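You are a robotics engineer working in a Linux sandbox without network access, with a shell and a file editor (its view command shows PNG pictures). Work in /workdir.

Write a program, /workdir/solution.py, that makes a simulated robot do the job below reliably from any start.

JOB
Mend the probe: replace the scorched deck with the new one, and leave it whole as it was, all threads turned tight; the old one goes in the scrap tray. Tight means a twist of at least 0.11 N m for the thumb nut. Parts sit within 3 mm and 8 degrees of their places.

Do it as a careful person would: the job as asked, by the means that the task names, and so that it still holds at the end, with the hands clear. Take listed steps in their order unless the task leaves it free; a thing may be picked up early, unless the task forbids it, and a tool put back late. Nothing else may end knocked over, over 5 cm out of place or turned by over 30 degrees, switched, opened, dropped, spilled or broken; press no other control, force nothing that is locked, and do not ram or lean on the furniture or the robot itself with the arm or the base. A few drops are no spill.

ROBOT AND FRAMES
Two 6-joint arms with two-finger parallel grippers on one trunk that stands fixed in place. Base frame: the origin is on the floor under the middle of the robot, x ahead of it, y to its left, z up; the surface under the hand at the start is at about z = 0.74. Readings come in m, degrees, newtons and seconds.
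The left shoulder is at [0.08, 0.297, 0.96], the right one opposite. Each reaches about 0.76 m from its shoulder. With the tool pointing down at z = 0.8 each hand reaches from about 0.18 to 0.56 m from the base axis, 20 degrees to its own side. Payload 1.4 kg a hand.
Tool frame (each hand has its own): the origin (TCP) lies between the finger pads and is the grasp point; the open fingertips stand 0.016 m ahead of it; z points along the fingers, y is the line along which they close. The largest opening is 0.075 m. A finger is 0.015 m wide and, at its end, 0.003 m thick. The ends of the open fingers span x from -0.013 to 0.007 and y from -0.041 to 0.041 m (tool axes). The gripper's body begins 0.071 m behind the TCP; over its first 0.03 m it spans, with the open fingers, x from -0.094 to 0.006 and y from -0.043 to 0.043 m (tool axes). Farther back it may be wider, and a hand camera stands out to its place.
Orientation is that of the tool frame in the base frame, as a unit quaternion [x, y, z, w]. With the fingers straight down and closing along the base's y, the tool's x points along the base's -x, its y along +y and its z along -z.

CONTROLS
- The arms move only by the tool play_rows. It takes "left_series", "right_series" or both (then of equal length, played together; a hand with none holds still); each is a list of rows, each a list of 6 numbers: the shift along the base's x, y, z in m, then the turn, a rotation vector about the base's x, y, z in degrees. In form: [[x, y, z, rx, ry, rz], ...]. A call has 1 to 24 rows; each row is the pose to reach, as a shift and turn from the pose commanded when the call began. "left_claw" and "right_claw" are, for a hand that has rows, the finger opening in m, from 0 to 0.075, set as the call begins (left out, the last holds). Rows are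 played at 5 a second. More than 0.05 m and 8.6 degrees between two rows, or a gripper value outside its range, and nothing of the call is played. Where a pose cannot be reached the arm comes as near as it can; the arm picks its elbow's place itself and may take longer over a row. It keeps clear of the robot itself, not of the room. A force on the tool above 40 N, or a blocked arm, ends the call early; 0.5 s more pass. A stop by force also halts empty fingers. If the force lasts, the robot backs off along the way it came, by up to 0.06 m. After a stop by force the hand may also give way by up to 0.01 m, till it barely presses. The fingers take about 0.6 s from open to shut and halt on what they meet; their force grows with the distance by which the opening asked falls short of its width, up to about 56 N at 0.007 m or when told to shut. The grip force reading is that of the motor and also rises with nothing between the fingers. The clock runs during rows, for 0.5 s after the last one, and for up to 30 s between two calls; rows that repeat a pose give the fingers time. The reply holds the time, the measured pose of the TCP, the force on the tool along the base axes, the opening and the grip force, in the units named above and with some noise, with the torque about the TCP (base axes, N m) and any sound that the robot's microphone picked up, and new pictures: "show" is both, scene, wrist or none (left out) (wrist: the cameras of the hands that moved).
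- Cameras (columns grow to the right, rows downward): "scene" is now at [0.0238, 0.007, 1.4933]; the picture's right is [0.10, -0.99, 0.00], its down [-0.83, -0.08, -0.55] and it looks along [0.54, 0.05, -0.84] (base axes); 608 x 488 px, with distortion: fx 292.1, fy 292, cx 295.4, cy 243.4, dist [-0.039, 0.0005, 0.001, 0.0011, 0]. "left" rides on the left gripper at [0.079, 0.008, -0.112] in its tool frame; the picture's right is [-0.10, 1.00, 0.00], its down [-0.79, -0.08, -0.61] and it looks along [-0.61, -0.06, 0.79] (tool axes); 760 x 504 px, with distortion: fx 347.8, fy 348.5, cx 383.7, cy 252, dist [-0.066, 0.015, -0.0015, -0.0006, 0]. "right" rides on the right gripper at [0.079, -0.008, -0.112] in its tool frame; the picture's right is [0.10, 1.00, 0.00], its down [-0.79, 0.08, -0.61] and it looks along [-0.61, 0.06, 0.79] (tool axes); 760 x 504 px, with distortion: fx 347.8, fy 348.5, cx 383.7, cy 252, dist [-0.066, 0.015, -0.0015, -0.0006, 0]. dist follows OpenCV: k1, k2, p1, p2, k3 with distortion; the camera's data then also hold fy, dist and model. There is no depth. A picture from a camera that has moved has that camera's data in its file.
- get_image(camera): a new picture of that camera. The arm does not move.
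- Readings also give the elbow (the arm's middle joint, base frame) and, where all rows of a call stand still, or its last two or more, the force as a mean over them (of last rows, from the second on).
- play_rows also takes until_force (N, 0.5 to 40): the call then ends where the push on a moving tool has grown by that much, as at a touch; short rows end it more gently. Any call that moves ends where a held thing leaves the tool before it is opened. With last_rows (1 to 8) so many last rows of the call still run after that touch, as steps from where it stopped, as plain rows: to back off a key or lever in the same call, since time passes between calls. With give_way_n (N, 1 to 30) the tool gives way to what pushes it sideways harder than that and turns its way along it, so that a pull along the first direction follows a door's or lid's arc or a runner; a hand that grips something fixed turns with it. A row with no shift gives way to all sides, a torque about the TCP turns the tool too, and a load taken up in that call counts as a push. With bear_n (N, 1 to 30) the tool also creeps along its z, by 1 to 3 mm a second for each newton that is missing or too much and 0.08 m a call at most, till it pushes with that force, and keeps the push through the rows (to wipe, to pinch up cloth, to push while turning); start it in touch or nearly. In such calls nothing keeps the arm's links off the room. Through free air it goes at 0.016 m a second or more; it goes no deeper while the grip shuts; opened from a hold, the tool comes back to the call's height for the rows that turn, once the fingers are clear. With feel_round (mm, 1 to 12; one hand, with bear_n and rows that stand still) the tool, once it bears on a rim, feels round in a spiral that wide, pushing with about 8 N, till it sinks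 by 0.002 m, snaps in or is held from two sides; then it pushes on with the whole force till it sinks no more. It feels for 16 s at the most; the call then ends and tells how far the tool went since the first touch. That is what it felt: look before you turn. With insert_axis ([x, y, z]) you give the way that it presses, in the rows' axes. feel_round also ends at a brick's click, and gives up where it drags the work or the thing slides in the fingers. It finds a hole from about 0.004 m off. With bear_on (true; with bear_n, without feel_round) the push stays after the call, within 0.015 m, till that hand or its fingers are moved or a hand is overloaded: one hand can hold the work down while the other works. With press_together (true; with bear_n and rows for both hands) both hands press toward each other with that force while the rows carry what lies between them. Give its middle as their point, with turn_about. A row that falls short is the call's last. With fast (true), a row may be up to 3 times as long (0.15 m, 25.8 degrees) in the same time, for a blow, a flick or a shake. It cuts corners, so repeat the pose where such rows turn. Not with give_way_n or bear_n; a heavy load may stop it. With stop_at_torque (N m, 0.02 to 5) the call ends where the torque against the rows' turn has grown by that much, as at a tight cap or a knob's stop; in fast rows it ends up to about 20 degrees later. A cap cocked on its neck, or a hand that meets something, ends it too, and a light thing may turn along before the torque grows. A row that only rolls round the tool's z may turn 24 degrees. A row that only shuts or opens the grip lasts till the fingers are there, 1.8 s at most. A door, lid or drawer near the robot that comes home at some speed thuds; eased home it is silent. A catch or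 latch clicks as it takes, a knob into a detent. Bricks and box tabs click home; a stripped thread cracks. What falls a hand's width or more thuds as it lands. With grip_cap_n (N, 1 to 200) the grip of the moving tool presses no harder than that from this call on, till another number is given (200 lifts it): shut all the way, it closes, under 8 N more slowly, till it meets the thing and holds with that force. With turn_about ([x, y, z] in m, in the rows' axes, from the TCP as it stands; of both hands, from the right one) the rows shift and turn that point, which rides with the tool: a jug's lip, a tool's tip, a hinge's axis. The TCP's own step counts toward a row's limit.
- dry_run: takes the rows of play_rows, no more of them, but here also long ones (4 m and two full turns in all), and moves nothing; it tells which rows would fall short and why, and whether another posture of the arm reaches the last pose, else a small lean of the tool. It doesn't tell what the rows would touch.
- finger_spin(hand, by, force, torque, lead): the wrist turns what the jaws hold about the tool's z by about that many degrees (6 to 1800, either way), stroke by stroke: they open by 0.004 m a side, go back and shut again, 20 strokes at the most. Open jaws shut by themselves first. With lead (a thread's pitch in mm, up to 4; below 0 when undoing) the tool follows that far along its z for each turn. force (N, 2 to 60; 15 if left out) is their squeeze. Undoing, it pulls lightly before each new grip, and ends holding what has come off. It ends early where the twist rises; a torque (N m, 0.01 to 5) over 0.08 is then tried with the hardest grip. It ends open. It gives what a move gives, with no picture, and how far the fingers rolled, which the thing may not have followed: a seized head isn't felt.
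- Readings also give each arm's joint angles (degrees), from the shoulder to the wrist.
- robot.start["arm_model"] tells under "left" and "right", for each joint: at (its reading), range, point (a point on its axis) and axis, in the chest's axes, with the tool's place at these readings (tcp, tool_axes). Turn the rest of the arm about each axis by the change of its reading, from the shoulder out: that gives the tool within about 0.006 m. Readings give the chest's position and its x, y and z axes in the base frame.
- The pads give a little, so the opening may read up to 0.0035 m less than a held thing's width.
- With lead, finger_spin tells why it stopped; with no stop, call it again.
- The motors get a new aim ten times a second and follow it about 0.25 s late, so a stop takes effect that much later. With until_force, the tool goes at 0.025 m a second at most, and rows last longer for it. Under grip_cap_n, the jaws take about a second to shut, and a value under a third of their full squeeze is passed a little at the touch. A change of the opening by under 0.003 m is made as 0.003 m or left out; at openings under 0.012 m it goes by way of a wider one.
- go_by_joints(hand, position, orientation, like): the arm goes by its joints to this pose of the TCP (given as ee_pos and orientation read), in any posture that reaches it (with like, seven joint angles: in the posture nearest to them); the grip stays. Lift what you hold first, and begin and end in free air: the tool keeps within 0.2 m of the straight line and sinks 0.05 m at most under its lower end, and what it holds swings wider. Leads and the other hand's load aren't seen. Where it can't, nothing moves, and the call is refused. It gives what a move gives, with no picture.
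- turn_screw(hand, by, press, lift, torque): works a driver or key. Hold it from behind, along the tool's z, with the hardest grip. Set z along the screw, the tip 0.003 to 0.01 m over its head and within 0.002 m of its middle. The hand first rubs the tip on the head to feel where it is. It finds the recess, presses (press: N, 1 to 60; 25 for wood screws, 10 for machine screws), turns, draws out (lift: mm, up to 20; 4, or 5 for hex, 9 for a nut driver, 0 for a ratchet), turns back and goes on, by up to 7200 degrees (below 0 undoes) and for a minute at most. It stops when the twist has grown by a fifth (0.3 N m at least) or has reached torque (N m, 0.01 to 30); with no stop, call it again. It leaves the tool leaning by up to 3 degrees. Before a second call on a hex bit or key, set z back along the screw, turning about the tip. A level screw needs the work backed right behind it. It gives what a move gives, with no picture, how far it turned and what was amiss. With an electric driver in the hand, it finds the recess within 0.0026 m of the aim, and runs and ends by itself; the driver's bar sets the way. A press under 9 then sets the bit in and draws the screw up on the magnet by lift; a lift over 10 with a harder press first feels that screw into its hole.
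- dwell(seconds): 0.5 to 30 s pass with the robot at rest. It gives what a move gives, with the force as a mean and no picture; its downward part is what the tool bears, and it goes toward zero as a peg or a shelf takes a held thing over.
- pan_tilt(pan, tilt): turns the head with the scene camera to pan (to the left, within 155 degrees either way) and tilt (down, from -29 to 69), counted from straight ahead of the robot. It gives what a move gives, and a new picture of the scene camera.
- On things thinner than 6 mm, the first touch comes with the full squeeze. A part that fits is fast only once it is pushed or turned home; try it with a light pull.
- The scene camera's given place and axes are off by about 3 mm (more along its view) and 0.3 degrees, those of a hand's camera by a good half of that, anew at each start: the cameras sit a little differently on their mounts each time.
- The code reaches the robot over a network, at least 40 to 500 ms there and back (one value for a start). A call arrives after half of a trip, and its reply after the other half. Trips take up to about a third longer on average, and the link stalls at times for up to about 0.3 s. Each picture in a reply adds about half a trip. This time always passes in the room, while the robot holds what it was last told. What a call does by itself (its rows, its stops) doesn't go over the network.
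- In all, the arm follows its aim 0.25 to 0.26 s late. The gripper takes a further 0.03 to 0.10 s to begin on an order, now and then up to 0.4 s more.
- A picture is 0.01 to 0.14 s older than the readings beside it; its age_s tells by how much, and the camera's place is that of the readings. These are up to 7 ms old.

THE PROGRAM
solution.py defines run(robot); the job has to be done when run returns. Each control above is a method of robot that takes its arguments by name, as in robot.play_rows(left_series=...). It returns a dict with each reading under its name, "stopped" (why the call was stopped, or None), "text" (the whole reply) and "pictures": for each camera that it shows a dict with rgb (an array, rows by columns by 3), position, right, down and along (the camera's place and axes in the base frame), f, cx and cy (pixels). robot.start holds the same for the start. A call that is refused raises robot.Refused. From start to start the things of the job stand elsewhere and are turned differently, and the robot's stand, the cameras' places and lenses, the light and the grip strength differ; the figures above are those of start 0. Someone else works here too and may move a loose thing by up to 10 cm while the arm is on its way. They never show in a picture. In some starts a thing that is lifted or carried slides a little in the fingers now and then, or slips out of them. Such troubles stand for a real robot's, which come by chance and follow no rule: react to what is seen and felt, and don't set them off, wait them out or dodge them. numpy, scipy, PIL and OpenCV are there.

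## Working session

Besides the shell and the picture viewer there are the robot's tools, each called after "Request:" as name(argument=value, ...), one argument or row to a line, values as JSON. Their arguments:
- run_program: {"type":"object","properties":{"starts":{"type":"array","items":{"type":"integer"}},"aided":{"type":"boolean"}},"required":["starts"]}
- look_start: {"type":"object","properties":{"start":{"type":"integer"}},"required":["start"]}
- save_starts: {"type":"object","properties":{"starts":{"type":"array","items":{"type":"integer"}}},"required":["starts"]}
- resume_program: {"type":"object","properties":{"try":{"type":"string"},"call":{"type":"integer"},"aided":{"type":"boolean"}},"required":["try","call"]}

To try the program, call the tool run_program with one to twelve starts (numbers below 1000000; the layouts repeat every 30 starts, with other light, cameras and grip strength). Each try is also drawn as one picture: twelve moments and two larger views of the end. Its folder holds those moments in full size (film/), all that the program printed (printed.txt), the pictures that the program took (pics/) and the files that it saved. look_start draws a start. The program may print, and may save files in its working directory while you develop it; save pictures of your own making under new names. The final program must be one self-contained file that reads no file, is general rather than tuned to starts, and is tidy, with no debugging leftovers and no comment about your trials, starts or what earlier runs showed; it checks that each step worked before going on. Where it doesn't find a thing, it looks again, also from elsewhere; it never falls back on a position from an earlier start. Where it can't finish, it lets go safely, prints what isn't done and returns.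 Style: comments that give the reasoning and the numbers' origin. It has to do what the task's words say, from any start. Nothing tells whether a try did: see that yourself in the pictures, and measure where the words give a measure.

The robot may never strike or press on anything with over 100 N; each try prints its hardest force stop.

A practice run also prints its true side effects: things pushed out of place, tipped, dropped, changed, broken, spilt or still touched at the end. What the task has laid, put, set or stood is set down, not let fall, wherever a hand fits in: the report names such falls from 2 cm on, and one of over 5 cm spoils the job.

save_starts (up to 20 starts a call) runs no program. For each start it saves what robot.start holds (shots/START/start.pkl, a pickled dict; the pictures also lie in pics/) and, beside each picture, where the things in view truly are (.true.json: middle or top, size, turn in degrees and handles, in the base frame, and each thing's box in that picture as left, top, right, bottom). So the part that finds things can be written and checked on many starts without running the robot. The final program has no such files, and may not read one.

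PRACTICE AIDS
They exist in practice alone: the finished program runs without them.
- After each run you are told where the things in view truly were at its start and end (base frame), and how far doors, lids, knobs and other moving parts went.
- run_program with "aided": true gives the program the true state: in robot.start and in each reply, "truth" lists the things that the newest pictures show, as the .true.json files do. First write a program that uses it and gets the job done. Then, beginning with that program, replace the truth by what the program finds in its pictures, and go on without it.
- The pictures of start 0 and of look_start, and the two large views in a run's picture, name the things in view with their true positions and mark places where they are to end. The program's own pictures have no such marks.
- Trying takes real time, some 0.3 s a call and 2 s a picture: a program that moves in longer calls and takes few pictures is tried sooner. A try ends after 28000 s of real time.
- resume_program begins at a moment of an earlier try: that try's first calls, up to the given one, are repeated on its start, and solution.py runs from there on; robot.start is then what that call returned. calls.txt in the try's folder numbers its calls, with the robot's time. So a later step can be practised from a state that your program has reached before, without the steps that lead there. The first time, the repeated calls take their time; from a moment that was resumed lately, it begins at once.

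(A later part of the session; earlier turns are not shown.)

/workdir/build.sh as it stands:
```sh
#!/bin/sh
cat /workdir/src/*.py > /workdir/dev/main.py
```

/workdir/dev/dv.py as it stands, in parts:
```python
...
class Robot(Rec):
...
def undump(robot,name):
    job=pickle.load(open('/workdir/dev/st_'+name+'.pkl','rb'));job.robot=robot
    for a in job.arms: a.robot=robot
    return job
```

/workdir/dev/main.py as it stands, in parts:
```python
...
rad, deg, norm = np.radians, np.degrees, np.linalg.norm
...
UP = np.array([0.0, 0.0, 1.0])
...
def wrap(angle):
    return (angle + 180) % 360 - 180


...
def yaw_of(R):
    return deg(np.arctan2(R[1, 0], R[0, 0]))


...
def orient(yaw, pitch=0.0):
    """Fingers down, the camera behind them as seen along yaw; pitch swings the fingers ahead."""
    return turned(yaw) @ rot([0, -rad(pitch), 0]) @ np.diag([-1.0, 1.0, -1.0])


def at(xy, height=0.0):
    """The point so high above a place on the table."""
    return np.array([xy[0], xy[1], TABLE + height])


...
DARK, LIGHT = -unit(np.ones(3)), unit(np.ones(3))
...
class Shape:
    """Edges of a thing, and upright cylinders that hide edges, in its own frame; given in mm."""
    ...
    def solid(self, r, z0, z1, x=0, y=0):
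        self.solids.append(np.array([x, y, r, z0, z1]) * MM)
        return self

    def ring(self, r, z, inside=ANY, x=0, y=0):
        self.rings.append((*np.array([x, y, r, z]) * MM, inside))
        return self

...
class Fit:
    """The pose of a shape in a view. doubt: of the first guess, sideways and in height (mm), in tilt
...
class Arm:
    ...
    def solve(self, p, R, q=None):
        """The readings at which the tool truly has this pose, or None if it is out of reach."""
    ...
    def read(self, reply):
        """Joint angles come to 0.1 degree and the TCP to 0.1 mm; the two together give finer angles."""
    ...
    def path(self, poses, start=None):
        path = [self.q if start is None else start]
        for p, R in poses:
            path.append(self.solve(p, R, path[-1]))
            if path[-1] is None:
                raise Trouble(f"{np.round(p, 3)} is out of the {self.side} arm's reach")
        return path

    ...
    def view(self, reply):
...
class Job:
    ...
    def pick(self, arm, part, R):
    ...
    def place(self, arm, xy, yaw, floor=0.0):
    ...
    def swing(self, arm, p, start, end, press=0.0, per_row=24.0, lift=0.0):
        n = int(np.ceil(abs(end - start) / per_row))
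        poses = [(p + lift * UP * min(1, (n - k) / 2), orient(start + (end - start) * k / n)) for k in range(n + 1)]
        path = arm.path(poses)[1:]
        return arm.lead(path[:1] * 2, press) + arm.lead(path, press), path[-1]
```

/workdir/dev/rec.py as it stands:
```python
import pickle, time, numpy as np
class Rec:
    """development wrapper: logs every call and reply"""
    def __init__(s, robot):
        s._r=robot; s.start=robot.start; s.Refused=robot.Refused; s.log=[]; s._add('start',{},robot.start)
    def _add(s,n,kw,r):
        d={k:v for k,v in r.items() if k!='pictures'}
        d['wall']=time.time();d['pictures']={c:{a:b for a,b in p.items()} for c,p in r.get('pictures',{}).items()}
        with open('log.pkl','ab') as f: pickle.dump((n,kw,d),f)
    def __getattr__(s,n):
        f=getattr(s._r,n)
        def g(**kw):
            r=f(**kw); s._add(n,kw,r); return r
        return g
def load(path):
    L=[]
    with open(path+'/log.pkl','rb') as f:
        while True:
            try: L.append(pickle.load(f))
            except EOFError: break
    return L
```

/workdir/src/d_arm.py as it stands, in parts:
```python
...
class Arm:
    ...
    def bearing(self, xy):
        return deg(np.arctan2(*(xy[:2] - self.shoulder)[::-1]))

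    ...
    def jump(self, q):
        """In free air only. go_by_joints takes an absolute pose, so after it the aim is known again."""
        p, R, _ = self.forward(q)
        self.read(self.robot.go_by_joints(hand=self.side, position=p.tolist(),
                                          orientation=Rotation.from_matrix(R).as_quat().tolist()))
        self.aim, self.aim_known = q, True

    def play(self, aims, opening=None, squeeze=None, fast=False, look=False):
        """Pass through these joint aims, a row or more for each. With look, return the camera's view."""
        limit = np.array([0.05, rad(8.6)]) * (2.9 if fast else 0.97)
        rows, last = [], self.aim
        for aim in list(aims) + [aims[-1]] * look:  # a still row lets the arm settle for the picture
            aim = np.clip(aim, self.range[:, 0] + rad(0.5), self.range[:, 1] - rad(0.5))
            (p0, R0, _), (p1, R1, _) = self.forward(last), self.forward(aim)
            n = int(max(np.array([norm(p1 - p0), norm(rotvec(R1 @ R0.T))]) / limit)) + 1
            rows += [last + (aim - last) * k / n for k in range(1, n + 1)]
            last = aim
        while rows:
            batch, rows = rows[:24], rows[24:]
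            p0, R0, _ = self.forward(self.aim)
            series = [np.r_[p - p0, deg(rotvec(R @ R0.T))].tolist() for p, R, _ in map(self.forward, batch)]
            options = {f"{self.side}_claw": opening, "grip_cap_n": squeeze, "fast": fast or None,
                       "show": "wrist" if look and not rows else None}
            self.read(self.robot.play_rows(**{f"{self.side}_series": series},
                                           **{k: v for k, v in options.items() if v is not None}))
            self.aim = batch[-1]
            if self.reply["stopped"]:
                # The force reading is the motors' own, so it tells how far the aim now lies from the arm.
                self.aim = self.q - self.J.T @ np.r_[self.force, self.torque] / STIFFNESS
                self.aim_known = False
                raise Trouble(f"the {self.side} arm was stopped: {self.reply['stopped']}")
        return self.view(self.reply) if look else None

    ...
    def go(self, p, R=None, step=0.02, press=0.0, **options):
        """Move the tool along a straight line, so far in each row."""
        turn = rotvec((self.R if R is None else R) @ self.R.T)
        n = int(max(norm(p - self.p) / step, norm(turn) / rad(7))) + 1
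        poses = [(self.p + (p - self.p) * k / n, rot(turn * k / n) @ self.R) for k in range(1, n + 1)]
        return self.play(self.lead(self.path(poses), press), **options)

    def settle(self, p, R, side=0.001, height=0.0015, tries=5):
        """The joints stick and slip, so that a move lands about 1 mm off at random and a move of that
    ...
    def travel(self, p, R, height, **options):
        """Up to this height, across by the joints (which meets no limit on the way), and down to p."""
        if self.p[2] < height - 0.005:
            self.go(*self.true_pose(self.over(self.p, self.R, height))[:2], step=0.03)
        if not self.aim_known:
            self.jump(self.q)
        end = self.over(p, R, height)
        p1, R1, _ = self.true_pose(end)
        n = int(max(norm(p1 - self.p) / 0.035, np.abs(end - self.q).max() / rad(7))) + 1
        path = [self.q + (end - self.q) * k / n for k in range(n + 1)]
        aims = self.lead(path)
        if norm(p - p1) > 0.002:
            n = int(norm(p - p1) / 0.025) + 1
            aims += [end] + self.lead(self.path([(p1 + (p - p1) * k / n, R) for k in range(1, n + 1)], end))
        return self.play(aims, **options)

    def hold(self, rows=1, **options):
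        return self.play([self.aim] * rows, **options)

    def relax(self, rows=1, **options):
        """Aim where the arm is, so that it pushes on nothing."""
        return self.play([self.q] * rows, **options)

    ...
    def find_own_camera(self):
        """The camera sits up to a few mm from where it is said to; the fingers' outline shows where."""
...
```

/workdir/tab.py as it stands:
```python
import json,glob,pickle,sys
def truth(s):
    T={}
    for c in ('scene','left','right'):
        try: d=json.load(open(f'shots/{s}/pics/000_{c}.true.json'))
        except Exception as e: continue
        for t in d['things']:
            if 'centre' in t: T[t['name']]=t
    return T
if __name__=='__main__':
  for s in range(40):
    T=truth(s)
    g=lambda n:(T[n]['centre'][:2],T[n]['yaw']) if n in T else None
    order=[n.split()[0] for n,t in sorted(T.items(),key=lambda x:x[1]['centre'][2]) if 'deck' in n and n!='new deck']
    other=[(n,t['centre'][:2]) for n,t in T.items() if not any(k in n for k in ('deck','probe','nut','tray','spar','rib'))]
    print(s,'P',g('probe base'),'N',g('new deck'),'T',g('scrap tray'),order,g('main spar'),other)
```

View /workdir/pics/a.png

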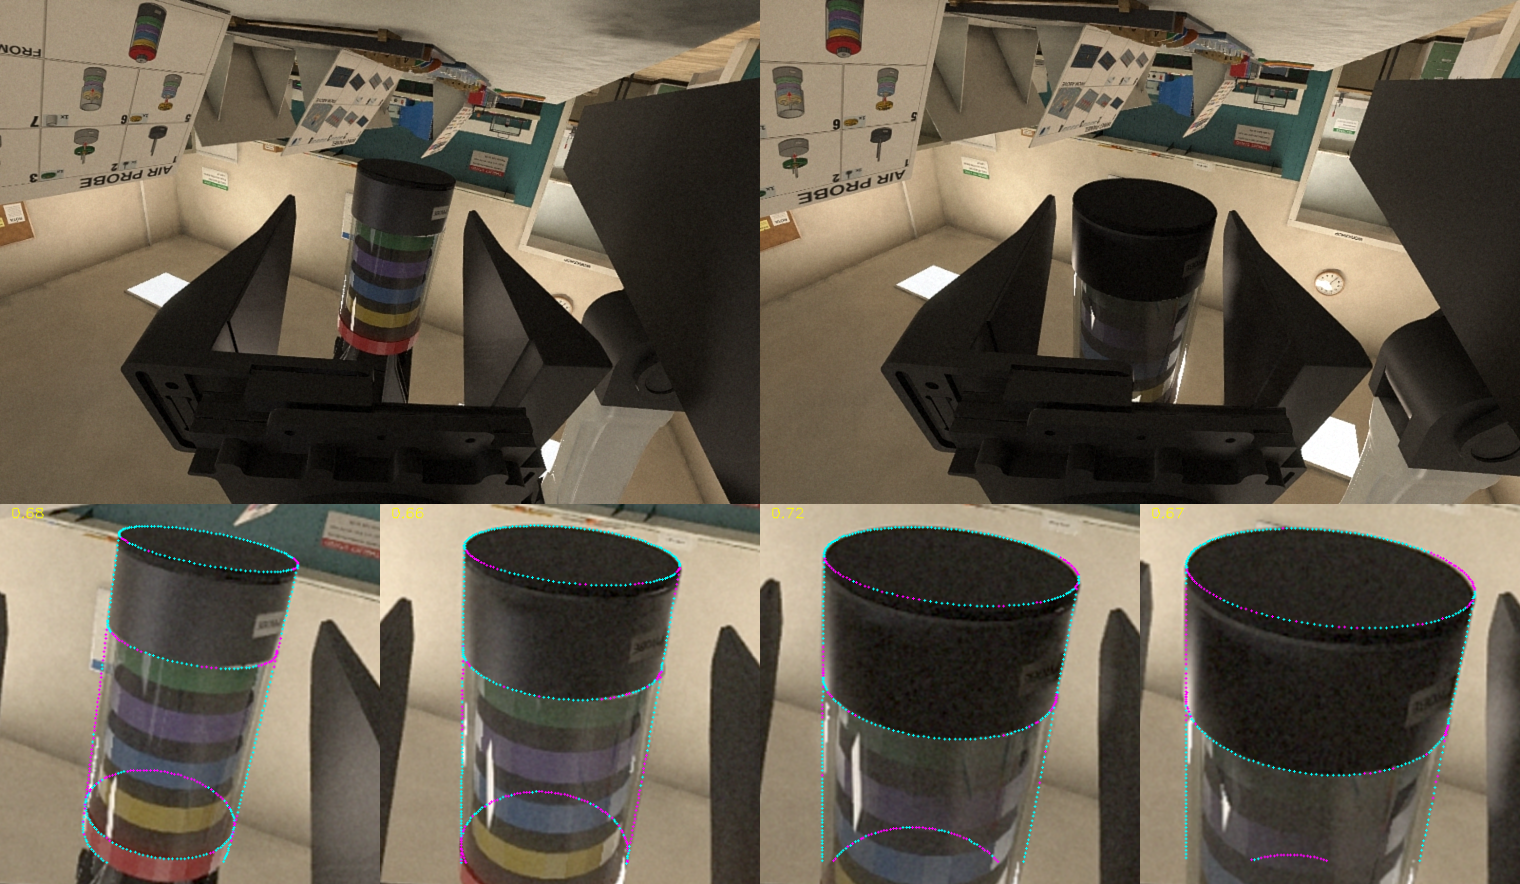

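```bash
cd /workdir && cat > /tmp/t.py <<'EOF'
import sys; sys.path.insert(0,'/workdir/dev')
from dv import *
from rec import load
class R0: start=pickle.load(open('/workdir/shots/26/start.pkl','rb'))
for run in ('017_start26','018_start26'):
    J=undump(None,'26_near');A=J.arms[0]
    for n,kw,r in load('/workdir/runs/'+run):
        if 'left' in r['pictures'] and 'left_series' in kw:
            A.read(r);v=A.view(r)
            T={t['name']:t for t in r['truth'] if 'centre' in t}
            p=A.p+A.R@[0,0,.133]
            f=Fit(v,Shape().ring(29,112).solid(29,0,112).ring(11.7,126).ring(2.8,126,DARK),p,np.eye(3),(3,5,.5,1),(16,4))
            print(run[:3],r['left_opening'],r['left_grasp_force'],'tcp above base %.1f'%((A.p-f.p)@f.R[:,2]*1e3),'good %.2f'%f.good,'rel',wrap(T['thumb nut']['yaw']-T['probe base']['yaw']),'tool-nut %.0f'%wrap(yaw_of(A.R)-T['thumb nut']['yaw']),r['left_ft_torque'][2])
EOF
python3 /tmp/t.py
```

```text
017 0.0223 54.8 tcp above base 131.6 good 0.84 rel 103.0 tool-nut -154 0.07
017 0.0223 55.0 tcp above base 131.5 good 0.85 rel 92.0 tool-nut -154 0.08
017 0.0223 55.1 tcp above base 131.3 good 0.90 rel 81.0 tool-nut -155 0.08
017 0.0223 54.6 tcp above base 131.1 good 0.89 rel 69.0 tool-nut -155 0.13
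017 0.0223 55.0 tcp above base 130.9 good 0.95 rel 58.0 tool-nut -156 0.12
017 0.0223 55.2 tcp above base 128.8 good 0.95 rel 52.0 tool-nut -161 0.1
017 0.0223 55.4 tcp above base 128.6 good 0.96 rel 42.0 tool-nut -162 0.19
017 0.0223 54.5 tcp above base 128.6 good 0.96 rel 35.0 tool-nut -166 0.24
017 0.0223 54.9 tcp above base 128.6 good 0.97 rel 26.0 tool-nut -167 0.23
017 0.0223 55.5 tcp above base 128.6 good 0.98 rel 20.0 tool-nut -167 0.23
017 0.0223 54.8 tcp above base 128.6 good 0.97 rel 18.0 tool-nut -168 0.25
017 0.0223 54.7 tcp above base 128.5 good 0.98 rel 13.0 tool-nut -168 0.23
017 0.0223 54.5 tcp above base 128.6 good 0.97 rel 8.0 tool-nut -168 0.22
017 0.0223 55.0 tcp above base 128.6 good 0.97 rel 5.0 tool-nut -169 0.27
018 0.0223 55.3 tcp above base 131.5 good 0.89 rel 107.0 tool-nut -154 0.09
018 0.0223 54.9 tcp above base 131.6 good 0.85 rel 100.0 tool-nut -155 0.1
018 0.0223 55.3 tcp above base 131.7 good 0.82 rel 92.0 tool-nut -154 0.15
018 0.0223 54.9 tcp above base 131.7 good 0.79 rel 84.0 tool-nut -154 0.19
018 0.0223 54.9 tcp above base 131.6 good 0.86 rel 76.0 tool-nut -154 0.15
018 0.0223 54.5 tcp above base 131.6 good 0.89 rel 68.0 tool-nut -154 0.15
018 0.0223 55.2 tcp above base 131.6 good 0.90 rel 61.0 tool-nut -155 0.15
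018 0.0223 54.8 tcp above base 131.6 good 0.92 rel 53.0 tool-nut -155 0.2
018 0.0223 54.8 tcp above base 131.6 good 0.91 rel 45.0 tool-nut -154 0.17
018 0.0223 55.0 tcp above base 131.6 good 0.87 rel 38.0 tool-nut -154 0.22
018 0.0223 55.3 tcp above base 131.5 good 0.84 rel 31.0 tool-nut -155 0.27
018 0.0223 55.4 tcp above base 131.3 good 0.83 rel 23.0 tool-nut -155 0.26
018 0.0223 55.2 tcp above base 131.4 good 0.84 rel 16.0 tool-nut -156 0.22
018 0.0223 54.9 tcp above base 131.3 good 0.90 rel 14.0 tool-nut -162 0.25
018 0.0223 54.7 tcp above base 131.8 good 0.87 rel 13.0 tool-nut -169 0.29
018 0.0223 55.4 tcp above base 131.8 good 0.89 rel 6.0 tool-nut -170 0.32
018 0.0225 54.8 tcp above base 131.8 good 0.91 rel -1.0 tool-nut -171 0.35
018 0.0225 55.3 tcp above base 131.8 good 0.92 rel -7.0 tool-nut -171 0.44
018 0.0226 54.9 tcp above base 131.8 good 0.92 rel -12.0 tool-nut -174 0.32
018 0.0226 55.4 tcp above base 131.9 good 0.96 rel -12.0 tool-nut 176 0.23
018 0.0223 54.5 tcp above base 132.0 good 0.90 rel -13.0 tool-nut 168 0.2
018 0.0223 55.4 tcp above base 132.0 good 0.94 rel -14.0 tool-nut 162 0.3
018 0.0225 55.3 tcp above base 132.1 good 0.85 rel -14.0 tool-nut 153 0.27
018 0.0223 55.0 tcp above base 132.2 good 0.89 rel -15.0 tool-nut 146 0.23
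```

```bash
cd /workdir && python3 - <<'EOF'
import re
s=open('src/d_arm.py').read()
s=s.replace("def play(self, aims, opening=None, squeeze=None, fast=False, look=False):","def play(self, aims, opening=None, squeeze=None, fast=False, look=False, torque=None):")
s=s.replace('''"fast": fast or None,
''','''"fast": fast or None,
                       "stop_at_torque": torque,
''')
open('src/d_arm.py','w').write(s)
EOF
./build.sh; cat > solution.py <<'EOF'
import sys; sys.path.insert(0,'/workdir/dev')
from dv import *
def run(robot):
    robot=Robot(robot);J=undump(robot,'26_near');A,B=J.arms;A.read(robot.start);B.read(robot.start)
    h=A.bearing(J.base);a=h+108
    def st(tag):
        v=A.hold(look=True);T={t['name']:t for t in robot.last['truth'] if 'centre' in t};b=T['probe base']
        f=Fit(v,Shape().ring(29,112).solid(29,0,112).ring(11.7,126).ring(2.8,126,DARK),A.p+A.R@[0,0,.133],np.eye(3),(3,5,.5,1),(16,4))
        print(tag,'rel',wrap(T['thumb nut']['yaw']-b['yaw']),'base',b['centre'][:2],b['yaw'],'tool %.0f'%wrap(yaw_of(A.R)-180-a),'h %.1f'%((A.p-f.p)@f.R[:,2]*1e3),A.force,A.torque)
        J.base=at(f.p)
    for N,per,tq in ((14,8,.13),(14,24,.13),(18,12,.16),(10,12,.13),(14,12,.17)):
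        print('---',N,per,tq)
        A.go(at(J.base,.138),orient(a));A.settle(at(J.base,.133),orient(a))
        A.relax(4,opening=0.,squeeze=200);st('grip');p=np.r_[J.base[:2],A.p[2]]
        for k in range(2):
            y=a+wrap(yaw_of(A.R)-180-h)-108
            aims,end=J.swing(A,p,y,max(y-(170 if k==0 else 40),h-108),N,per)
            A.play(aims[:2]+aims[:1])
            try: A.play(aims[2:],torque=tq,fast=per>8.3)
            except Trouble as e: print(e)
            print('   ',A.force,A.torque,deg(A.aim-A.q));A.relax(2);st('turn')
            if wrap(yaw_of(A.R)-180-h)<-100: break
        T={t['name']:t for t in robot.last['truth'] if 'centre' in t};rel=wrap(T['thumb nut']['yaw']-T['probe base']['yaw'])
        y=h+wrap(yaw_of(A.R)-180-h);aims,end=J.swing(A,np.r_[J.base[:2],A.p[2]],y,min(y+135-rel,a),10,24)
        A.play(aims+[aims[-1],end],fast=True);st('back')
        A.relax(3,opening=.042);A.go(A.p+.03*UP);A.jump(A.q)
EOF
```

```text
(no output)
```

Request:
resume_program(
  try="016_start26",
  call=387,
  aided=true,
)

```text
start 26: the program ran to its end; ended at 677 s after 87 calls; force stops 0; side effects: none; picture: runs/019_start26/film.png
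truly, at the start (base frame, m): probe base middle [0.373, 0.215, 0.802], turned -48.0 degrees; new deck middle [0.322, 0.053, 0.749], turned -10.0 degrees; camera deck middle [0.373, 0.215, 0.797], turned -48.0 degrees; compass deck middle [0.373, 0.215, 0.815], turned -48.0 degrees; radio deck middle [0.373, 0.215, 0.833], turned -48.0 degrees; probe shell middle [0.373, 0.215, 0.806], turned -48.0 degrees; probe lid middle [0.373, 0.215, 0.847], turned -48.0 degrees; thumb nut middle [0.373, 0.215, 0.859], turned -48.0 degrees; scorched deck middle [0.373, 0.215, 0.779], turned -48.0 degrees; scrap tray top [0.55, 0.01, 0.744], turned -90.0 degrees; scrap tray middle [0.55, 0.01, 0.752], turned -90.0 degrees; main spar middle [0.54, 0.497, 0.759], turned 0.0 degrees; rear spar middle [0.54, 0.533, 0.758], turned 0.0 degrees; spar rest middle [0.54, 0.515, 0.747], turned 0.0 degrees; servo rib middle [0.468, 0.594, 0.761], turned -90.0 degrees
truly, at the end (base frame, m): probe base middle [0.363, 0.199, 0.802], turned 23.0 degrees; new deck middle [0.362, 0.198, 0.779], turned 22.0 degrees; camera deck middle [0.362, 0.198, 0.797], turned 22.0 degrees; compass deck middle [0.362, 0.199, 0.815], turned 22.0 degrees; radio deck middle [0.362, 0.199, 0.833], turned 22.0 degrees; probe shell middle [0.361, 0.198, 0.806], turned 23.0 degrees; probe lid middle [0.362, 0.198, 0.847], turned 23.0 degrees; thumb nut middle [0.363, 0.199, 0.859], turned 59.0 degrees; scorched deck middle [0.446, 0.087, 0.749], turned -46.0 degrees; scrap tray top [0.55, 0.01, 0.744], turned -90.0 degrees; scrap tray middle [0.55, 0.01, 0.752], turned -90.0 degrees; leaflet middle [0.737, 0.247, 0.873], turned -87.0 degrees; main spar middle [0.54, 0.497, 0.759], turned 0.0 degrees; spar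 rest middle [0.54, 0.515, 0.747], turned 0.0 degrees; rear spar middle [0.54, 0.533, 0.758], turned 0.0 degrees; servo rib middle [0.468, 0.594, 0.761], turned -90.0 degrees
04 -0.04] [-0.03  0.23  0.46  2.17  0.26 -0.11]
turn rel 58.0 base [0.359, 0.2] -44.0 tool -46 h 131.1 [1.5 0.3 1.3] [0.07 0.09 0.01]
   !! ['stopped in row 2 (left hand): the torque grew by the amount asked; the commanded pose is now the measured one']
the left arm was stopped: stopped in row 2 (left hand): the torque grew by the amount asked; the commanded pose is now the measured one
    [ 2.3 -0.6 -0.9] [-0.11  0.08 -0.03] [ 0.03 -0.07  0.41  3.11  0.59 -0.29]
turn rel 39.0 base [0.355, 0.198] -34.0 tool -56 h 130.7 [0.9 0.8 3.8] [ 0.1   0.23 -0.02]
back rel 81.0 base [0.355, 0.195] -23.0 tool -1 h 130.5 [-1.8  1.   5.3] [-0.04  0.08 -0.03]
--- 10 12 0.13
grip rel 81.0 base [0.355, 0.195] -23.0 tool -0 h 131.7 [0.  0.8 0.6] [-0.02  0.02  0.01]
   !! ['stopped in row 3 (left hand): the torque grew by the amount asked; the commanded pose is now the measured one']
the left arm was stopped: stopped in row 3 (left hand): the torque grew by the amount asked; the commanded pose is now the measured one
    [ 2.  -0.6  2.1] [ 0.01 -0.2  -0.07] [-0.02  0.71  0.97  3.74  0.35 -0.09]
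turn rel 64.0 base [0.355, 0.193] -40.0 tool -36 h 131.3 [-0.7  0.2  0.1] [0.07 0.18 0.04]
    [-4.9  3.1  7.8] [-0.02 -0.08  0.1 ] [ 2.41  1.93  1.52 -2.65  2.41  1.18]
turn rel 61.0 base [0.356, 0.204] -76.0 tool -75 h 131.1 [-2.9 -0.6 -0.9] [0.13 0.17 0.03]
back rel 109.0 base [0.36, 0.208] -51.0 tool -1 h 131.1 [-0.8  1.1  0.9] [-0.02  0.25 -0.05]
--- 14 12 0.17
grip rel 108.0 base [0.361, 0.208] -51.0 tool -0 h 133.5 [-0.7 -0.1  0.4] [-0.01 -0.04  0.01]
   !! ['stopped in row 5 (left hand): the torque grew by the amount asked; the commanded pose is now the measured one']
the left arm was stopped: stopped in row 5 (left hand): the torque grew by the amount asked; the commanded pose is now the measured one
    [ 1.1 -1.1 -1.1] [-0.04 -0.03 -0.03] [-0.18 -0.12  0.18  2.2   0.78 -0.21]
turn rel 51.0 base [0.361, 0.207] -48.0 tool -56 h 133.1 [0.9 0.  2.3] [0.14 0.03 0.01]
   !! ['stopped in row 2 (left hand): the torque grew by the amount asked; the commanded pose is now the measured one']
the left arm was stopped: stopped in row 2 (left hand): the torque grew by the amount asked; the commanded pose is now the measured one
    [ 2.1 -0.5  1.6] [-0.11  0.08  0.02] [ 0.06  0.43  0.7   2.32  1.03 -0.46]
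turn rel 35.0 base [0.359, 0.205] -40.0 tool -66 h 132.8 [-0.3  1.4 -0.3] [-0.03  0.15 -0.03]
back rel 36.0 base [0.362, 0.199] 22.0 tool -1 h 132.5 [-2.3 -0.5  0.5] [-0.06  0.09 -0.06]
```

```bash
cd /workdir && cut -c1-200 runs/019_start26/printed.txt
```

```text
--- 14 8 0.13
grip rel 115.0 base [0.369, 0.214] -49.0 tool 0 h 131.8 [ 0.2 -0.7  0.2] [0.   0.08 0.01]
   !! ['stopped in row 7 (left hand): the torque grew by the amount asked; the commanded pose is now the measured one']
the left arm was stopped: stopped in row 7 (left hand): the torque grew by the amount asked; the commanded pose is now the measured one
    [ 2.1 -2.   1. ] [-0.03 -0.04 -0.07] [-0.36  0.4   0.76  3.42  1.91 -0.33]
turn rel 69.0 base [0.371, 0.212] -46.0 tool -43 h 131.3 [0.8 0.7 1.2] [0.19 0.27 0.04]
   !! ['stopped in row 3 (left hand): the torque grew by the amount asked; the commanded pose is now the measured one']
the left arm was stopped: stopped in row 3 (left hand): the torque grew by the amount asked; the commanded pose is now the measured one
    [ 2.5 -0.7  1.4] [-0.1   0.04 -0.05] [-0.02  0.45  0.81  3.21  1.14 -0.27]
turn rel 64.0 base [0.368, 0.209] -49.0 tool -51 h 131.1 [ 0.1  0.6 -0.3] [0.1  0.19 0.02]
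back rel 105.0 base [0.369, 0.206] -42.0 tool -1 h 131.2 [-1.3  2.   1.9] [ 0.    0.17 -0.07]
--- 14 24 0.13
grip rel 105.0 base [0.369, 0.206] -42.0 tool -0 h 133.5 [-0.8 -0.1  0. ] [-0.01 -0.06  0.  ]
   !! ['stopped in row 3 (left hand): the torque grew by the amount asked; the commanded pose is now the measured one']
the left arm was stopped: stopped in row 3 (left hand): the torque grew by the amount asked; the commanded pose is now the measured one
    [ 2.4 -0.6  2.4] [-0.12  0.05 -0.03] [ 0.02  0.65  0.94  2.92  1.42 -0.39]
turn rel 57.0 base [0.369, 0.203] -35.0 tool -41 h 132.9 [-0.8 -0.5 -1.6] [ 0.05  0.2  -0.07]
   !! ['stopped in row 2 (left hand): the torque grew by the amount asked; the commanded pose is now the measured one']
the left arm was stopped: stopped in row 2 (left hand): the torque grew by the amount asked; the commanded pose is now the measured one
    [1.2 0.  0.5] [-0.08  0.04 -0.08] [0.03 0.16 0.34 1.37 0.38 0.28]
turn rel 57.0 base [0.359, 0.202] -47.0 tool -52 h 132.3 [ 0.3 -0.2  0.2] [-0.07  0.09  0.  ]
back rel 105.0 base [0.359, 0.202] -46.0 tool -1 h 132.5 [-0.7 -0.2  2.9] [ 0.    0.06 -0.07]
--- 18 12 0.16
grip rel 105.0 base [0.358, 0.202] -46.0 tool -0 h 131.7 [0.2 0.1 0. ] [-0.03  0.03 -0.02]
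   !! ['stopped in row 4 (left hand): the torque grew by the amount asked; the commanded pose is now the measured one']
the left arm was stopped: stopped in row 4 (left hand): the torque grew by the amount asked; the commanded pose is now the measured one
    [ 1.4 -0.5  0.5] [ 0.   -0.04 -0.04] [-0.03  0.23  0.46  2.17  0.26 -0.11]
turn rel 58.0 base [0.359, 0.2] -44.0 tool -46 h 131.1 [1.5 0.3 1.3] [0.07 0.09 0.01]
   !! ['stopped in row 2 (left hand): the torque grew by the amount asked; the commanded pose is now the measured one']
the left arm was stopped: stopped in row 2 (left hand): the torque grew by the amount asked; the commanded pose is now the measured one
    [ 2.3 -0.6 -0.9] [-0.11  0.08 -0.03] [ 0.03 -0.07  0.41  3.11  0.59 -0.29]
turn rel 39.0 base [0.355, 0.198] -34.0 tool -56 h 130.7 [0.9 0.8 3.8] [ 0.1   0.23 -0.02]
back rel 81.0 base [0.355, 0.195] -23.0 tool -1 h 130.5 [-1.8  1.   5.3] [-0.04  0.08 -0.03]
--- 10 12 0.13
grip rel 81.0 base [0.355, 0.195] -23.0 tool -0 h 131.7 [0.  0.8 0.6] [-0.02  0.02  0.01]
   !! ['stopped in row 3 (left hand): the torque grew by the amount asked; the commanded pose is now the measured one']
the left arm was stopped: stopped in row 3 (left hand): the torque grew by the amount asked; the commanded pose is now the measured one
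    [ 2.  -0.6  2.1] [ 0.01 -0.2  -0.07] [-0.02  0.71  0.97  3.74  0.35 -0.09]
turn rel 64.0 base [0.355, 0.193] -40.0 tool -36 h 131.3 [-0.7  0.2  0.1] [0.07 0.18 0.04]
    [-4.9  3.1  7.8] [-0.02 -0.08  0.1 ] [ 2.41  1.93  1.52 -2.65  2.41  1.18]
turn rel 61.0 base [0.356, 0.204] -76.0 tool -75 h 131.1 [-2.9 -0.6 -0.9] [0.13 0.17 0.03]
back rel 109.0 base [0.36, 0.208] -51.0 tool -1 h 131.1 [-0.8  1.1  0.9] [-0.02  0.25 -0.05]
--- 14 12 0.17
grip rel 108.0 base [0.361, 0.208] -51.0 tool -0 h 133.5 [-0.7 -0.1  0.4] [-0.01 -0.04  0.01]
   !! ['stopped in row 5 (left hand): the torque grew by the amount asked; the commanded pose is now the measured one']
the left arm was stopped: stopped in row 5 (left hand): the torque grew by the amount asked; the commanded pose is now the measured one
    [ 1.1 -1.1 -1.1] [-0.04 -0.03 -0.03] [-0.18 -0.12  0.18  2.2   0.78 -0.21]
turn rel 51.0 base [0.361, 0.207] -48.0 tool -56 h 133.1 [0.9 0.  2.3] [0.14 0.03 0.01]
   !! ['stopped in row 2 (left hand): the torque grew by the amount asked; the commanded pose is now the measured one']
the left arm was stopped: stopped in row 2 (left hand): the torque grew by the amount asked; the commanded pose is now the measured one
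    [ 2.1 -0.5  1.6] [-0.11  0.08  0.02] [ 0.06  0.43  0.7   2.32  1.03 -0.46]
turn rel 35.0 base [0.359, 0.205] -40.0 tool -66 h 132.8 [-0.3  1.4 -0.3] [-0.03  0.15 -0.03]
back rel 36.0 base [0.362, 0.199] 22.0 tool -1 h 132.5 [-2.3 -0.5  0.5] [-0.06  0.09 -0.06]
```

```bash
cd /workdir && python3 - <<'EOF'
from tab import truth
import numpy as np
for s in range(30):
    T=truth(s);o=[]
    for n in ('probe base','new deck','scrap tray'):
        if n in T:
            c=np.array(T[n]['centre'][:2]);o.append('%s (%.2f,%5.2f) L%.2f R%.2f'%(n[:1],*c,np.linalg.norm(c-[.06,.3]),np.linalg.norm(c-[.06,-.3])))
        else: o.append(' '*26)
    print('%2d'%s,' | '.join(o),T['scrap tray']['yaw'] if 'scrap tray' in T else '', T.get('main spar',{}).get('centre',[0,0])[:2])
EOF
python3 - <<'EOF'
import sys; sys.path.insert(0,'/workdir/dev')
from dv import *
class R0: start=pickle.load(open('/workdir/shots/26/start.pkl','rb'))
L=Arm(R0,'left')
for z in (.757,.80,.87,.91,.95,.98):
    print(z,end=': ')
    for pitch in (-12,0,10,20,30,40,48,60):
        rs=[r for r in np.arange(.1,.8,.01).round(2).tolist() if L.solve(np.r_[L.shoulder+[r,0],z],orient(0,pitch)) is not None]
        print(pitch,(rs[0],rs[-1]) if rs else None,end=' ')
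    print()
EOF
```

```text
 0 p (0.53, 0.15) L0.49 R0.65 | n (0.53,-0.16) L0.65 R0.49 | s (0.45, 0.02) L0.48 R0.50 11.0 [0.64, 0.397]
 1 p (0.52, 0.19) L0.47 R0.67 | n (0.49, 0.11) L0.47 R0.60 | s (0.55,-0.04) L0.60 R0.55 -90.0 [0.54, 0.447]
 2 p (0.45, 0.15) L0.42 R0.59 | n (0.73, 0.27) L0.67 R0.88 |                             [0, 0]
 3 p (0.48, 0.19) L0.44 R0.64 | n (0.36,-0.08) L0.48 R0.37 | s (0.55,-0.09) L0.63 R0.53 -90.0 [0.54, 0.397]
 4 p (0.49, 0.09) L0.48 R0.58 | n (0.50, 0.20) L0.45 R0.67 | s (0.46,-0.07) L0.54 R0.46 -82.0 [0, 0]
 5 p (0.53, 0.27) L0.47 R0.74 | n (0.68, 0.25) L0.62 R0.83 |                             [0, 0]
 6 p (0.56, 0.24) L0.50 R0.74 | n (0.50, 0.10) L0.48 R0.60 | s (0.47,-0.02) L0.52 R0.49 -148.0 [0.59, 0.447]
 7 p (0.45, 0.28) L0.39 R0.70 | n (0.36, 0.15) L0.34 R0.54 | s (0.55, 0.06) L0.55 R0.61 -90.0 [0.54, 0.547]
 8 p (0.46, 0.23) L0.41 R0.66 | n (0.30, 0.18) L0.27 R0.54 | s (0.58, 0.11) L0.56 R0.66 88.0 [0.59, 0.497]
 9 p (0.54, 0.15) L0.50 R0.66 | n (0.57, 0.05) L0.57 R0.61 | s (0.57,-0.08) L0.63 R0.55 -176.0 [0.64, 0.397]
10 p (0.56, 0.29) L0.50 R0.77 | n (0.40, 0.20) L0.35 R0.60 | s (0.50,-0.01) L0.54 R0.52 -175.0 [0.59, 0.497]
11 p (0.50, 0.26) L0.44 R0.71 | n (0.40, 0.30) L0.34 R0.69 | s (0.55, 0.06) L0.55 R0.61 -90.0 [0.54, 0.547]
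12 p (0.54, 0.29) L0.48 R0.76 | n (0.36, 0.13) L0.34 R0.53 | s (0.54, 0.08) L0.53 R0.62 51.0 [0, 0]
13 p (0.49, 0.18) L0.44 R0.64 | n (0.42,-0.02) L0.48 R0.46 | s (0.55,-0.14) L0.66 R0.52 -90.0 [0.54, 0.347]
14 p (0.52, 0.16) L0.48 R0.65 | n (0.42, 0.24) L0.36 R0.65 | s (0.55, 0.01) L0.57 R0.58 -90.0 [0.54, 0.497]
15 p (0.53, 0.20) L0.48 R0.68 | n (0.66, 0.18) L0.61 R0.76 | s (0.61,-0.00) L0.62 R0.62 81.0 [0, 0]
16 p (0.46,-0.07) L0.55 R0.46 | n (0.28,-0.26) L0.60 R0.22 | s (0.46,-0.29) L0.71 R0.40 -134.0 [0, 0]
17 p (0.48, 0.07) L0.48 R0.56 | n (0.41,-0.03) L0.48 R0.44 | s (0.55,-0.09) L0.63 R0.53 -90.0 [0.54, 0.397]
18 p (0.50, 0.21) L0.45 R0.67 | n (0.48,-0.04) L0.53 R0.49 | s (0.64, 0.07) L0.63 R0.69 109.0 [0.64, 0.397]
19 p (0.35, 0.15) L0.32 R0.54 | n (0.46, 0.19) L0.42 R0.63 | s (0.62, 0.04) L0.62 R0.66 146.0 [0.64, 0.497]
20 p (0.50, 0.32) L0.44 R0.76 | n (0.39,-0.02) L0.46 R0.43 | s (0.55, 0.01) L0.57 R0.58 -90.0 [0.54, 0.497]
21 p (0.48, 0.22) L0.43 R0.67 | n (0.38, 0.01) L0.43 R0.45 | s (0.52, 0.04) L0.53 R0.57 63.0 [0.54, 0.397]
22 p (0.54, 0.24) L0.49 R0.72 | n (0.46, 0.06) L0.46 R0.54 | s (0.65,-0.04) L0.68 R0.64 -90.0 [0.64, 0.447]
23 p (0.41, 0.20) L0.36 R0.60 | n (0.51, 0.05) L0.51 R0.57 | s (0.45, 0.33) L0.39 R0.74 78.0 [0.54, 0.547]
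24 p (0.55, 0.21) L0.50 R0.71 | n (0.38, 0.18) L0.34 R0.58 | s (0.35, 0.05) L0.38 R0.45 -108.0 [0.54, 0.497]
25 p (0.57, 0.27) L0.51 R0.76 | n (0.31, 0.09) L0.33 R0.47 | s (0.55, 0.06) L0.55 R0.61 -90.0 [0.54, 0.547]
26 p (0.37, 0.21) L0.32 R0.60 | n (0.32, 0.05) L0.36 R0.44 | s (0.55, 0.01) L0.57 R0.58 -90.0 [0.54, 0.497]
27 p (0.53, 0.21) L0.48 R0.70 | n (0.54, 0.07) L0.53 R0.61 | s (0.34, 0.08) L0.36 R0.47 165.0 [0.54, 0.447]
28 p (0.39, 0.19) L0.35 R0.59 | n (0.44, 0.28) L0.38 R0.70 | s (0.55, 0.01) L0.57 R0.58 -90.0 [0.54, 0.497]
29 p (0.47, 0.29) L0.41 R0.72 | n (0.45, 0.21) L0.40 R0.64 | s (0.45, 0.04) L0.47 R0.51 -177.0 [0, 0]
0.757: -12 (0.1, 0.44) 0 (0.1, 0.49) 10 (0.11, 0.53) 20 (0.15, 0.57) 30 (0.2, 0.61) 40 (0.24, 0.65) 48 (0.27, 0.68) 60 (0.33, 0.71) 
0.8: -12 (0.1, 0.43) 0 (0.1, 0.48) 10 (0.1, 0.52) 20 (0.11, 0.56) 30 (0.17, 0.61) 40 (0.22, 0.65) 48 (0.26, 0.68) 60 (0.3, 0.72) 
0.87: -12 (0.1, 0.39) 0 (0.1, 0.46) 10 (0.1, 0.51) 20 (0.1, 0.55) 30 (0.1, 0.59) 40 (0.11, 0.64) 48 (0.15, 0.67) 60 (0.28, 0.71) 
0.91: -12 (0.1, 0.36) 0 (0.1, 0.44) 10 (0.1, 0.49) 20 (0.1, 0.53) 30 (0.1, 0.58) 40 (0.1, 0.63) 48 (0.13, 0.66) 60 (0.18, 0.71) 
0.95: -12 (0.1, 0.31) 0 (0.1, 0.41) 10 (0.1, 0.47) 20 (0.1, 0.52) 30 (0.1, 0.56) 40 (0.1, 0.61) 48 (0.1, 0.65) 60 (0.16, 0.69) 
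0.98: -12 (0.12, 0.24) 0 (0.1, 0.37) 10 (0.1, 0.44) 20 (0.1, 0.5) 30 (0.1, 0.55) 40 (0.1, 0.6) 48 (0.1, 0.63) 60 (0.14, 0.68) 
```

```bash
cd /workdir && cat > solution.py <<'EOF'
import sys; sys.path.insert(0,'/workdir/dev')
from dv import *
M.log=lambda *a:None
def run(robot):
    robot=Robot(robot);J=Job(robot);A,B=J.arms
    T={t['name']:t for t in robot.start['truth'] if 'centre' in t};T0=dict(T)
    def upd(tag):
        for t in robot.last.get('truth',[]):
            if 'centre' in t:
                n=t['name']
                if n in T and norm(np.array(t['centre'])-T[n]['centre'])>.01 and not (n=='new deck' and A.held): print(tag,'MOVED',n,T[n]['centre'],t['centre'],t['yaw'],t['tilt'],'t',robot.last['time_s'])
                T[n]=t
    B.travel(np.array([.25,-.4,1.0]),orient(-25),1.0);A.hold(3,opening=.075);A.find_own_camera()
    for cyc in range(3):
        for k in range(2):
            c=np.array(T['new deck']['centre']);R=orient(A.bearing(c))
            A.travel(at(c,.09),R,.9,opening=.07,look=True);upd('approach')
        J.new.p=at(T['new deck']['centre'])
        try: J.pick(A,J.new,R)
        except Trouble as e: print(e);upd('pick');continue
        home=J.new.p.copy();last=None
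        for k in range(8):
            p=at(home,.07)+[0,0,0] if k%2==0 else at((.27,.33),.2)
            v=A.travel(p,orient(A.bearing(p)),.93 if k%2 else .8,look=True);upd('carry')
            t=T['new deck'];d=A.R.T@(np.array(t['centre'])-A.p)
            if last is None or norm(d-last)>.004 or t['tilt']>6 or abs(A.opening-.049)>.002: print(cyc,k,'t',robot.last['time_s'],d*1e3,t['tilt'],t['centre'],A.opening,robot.last.get('sound'))
            last=d
            if A.opening<.04: break
        if A.opening<.04: A.held=None;continue
        J.place(A,home,yaw_of(A.R@A.in_hand[1])+A.bearing(home)-A.bearing(A.p));T['new deck']['centre']=home;upd('placed')
EOF
sed -i 's/^        if self.p\[2\] < height - 0.005:/        if self.p[2] < height - 0.005:/' src/d_arm.py; ./build.sh
```

```text
(no output)
```

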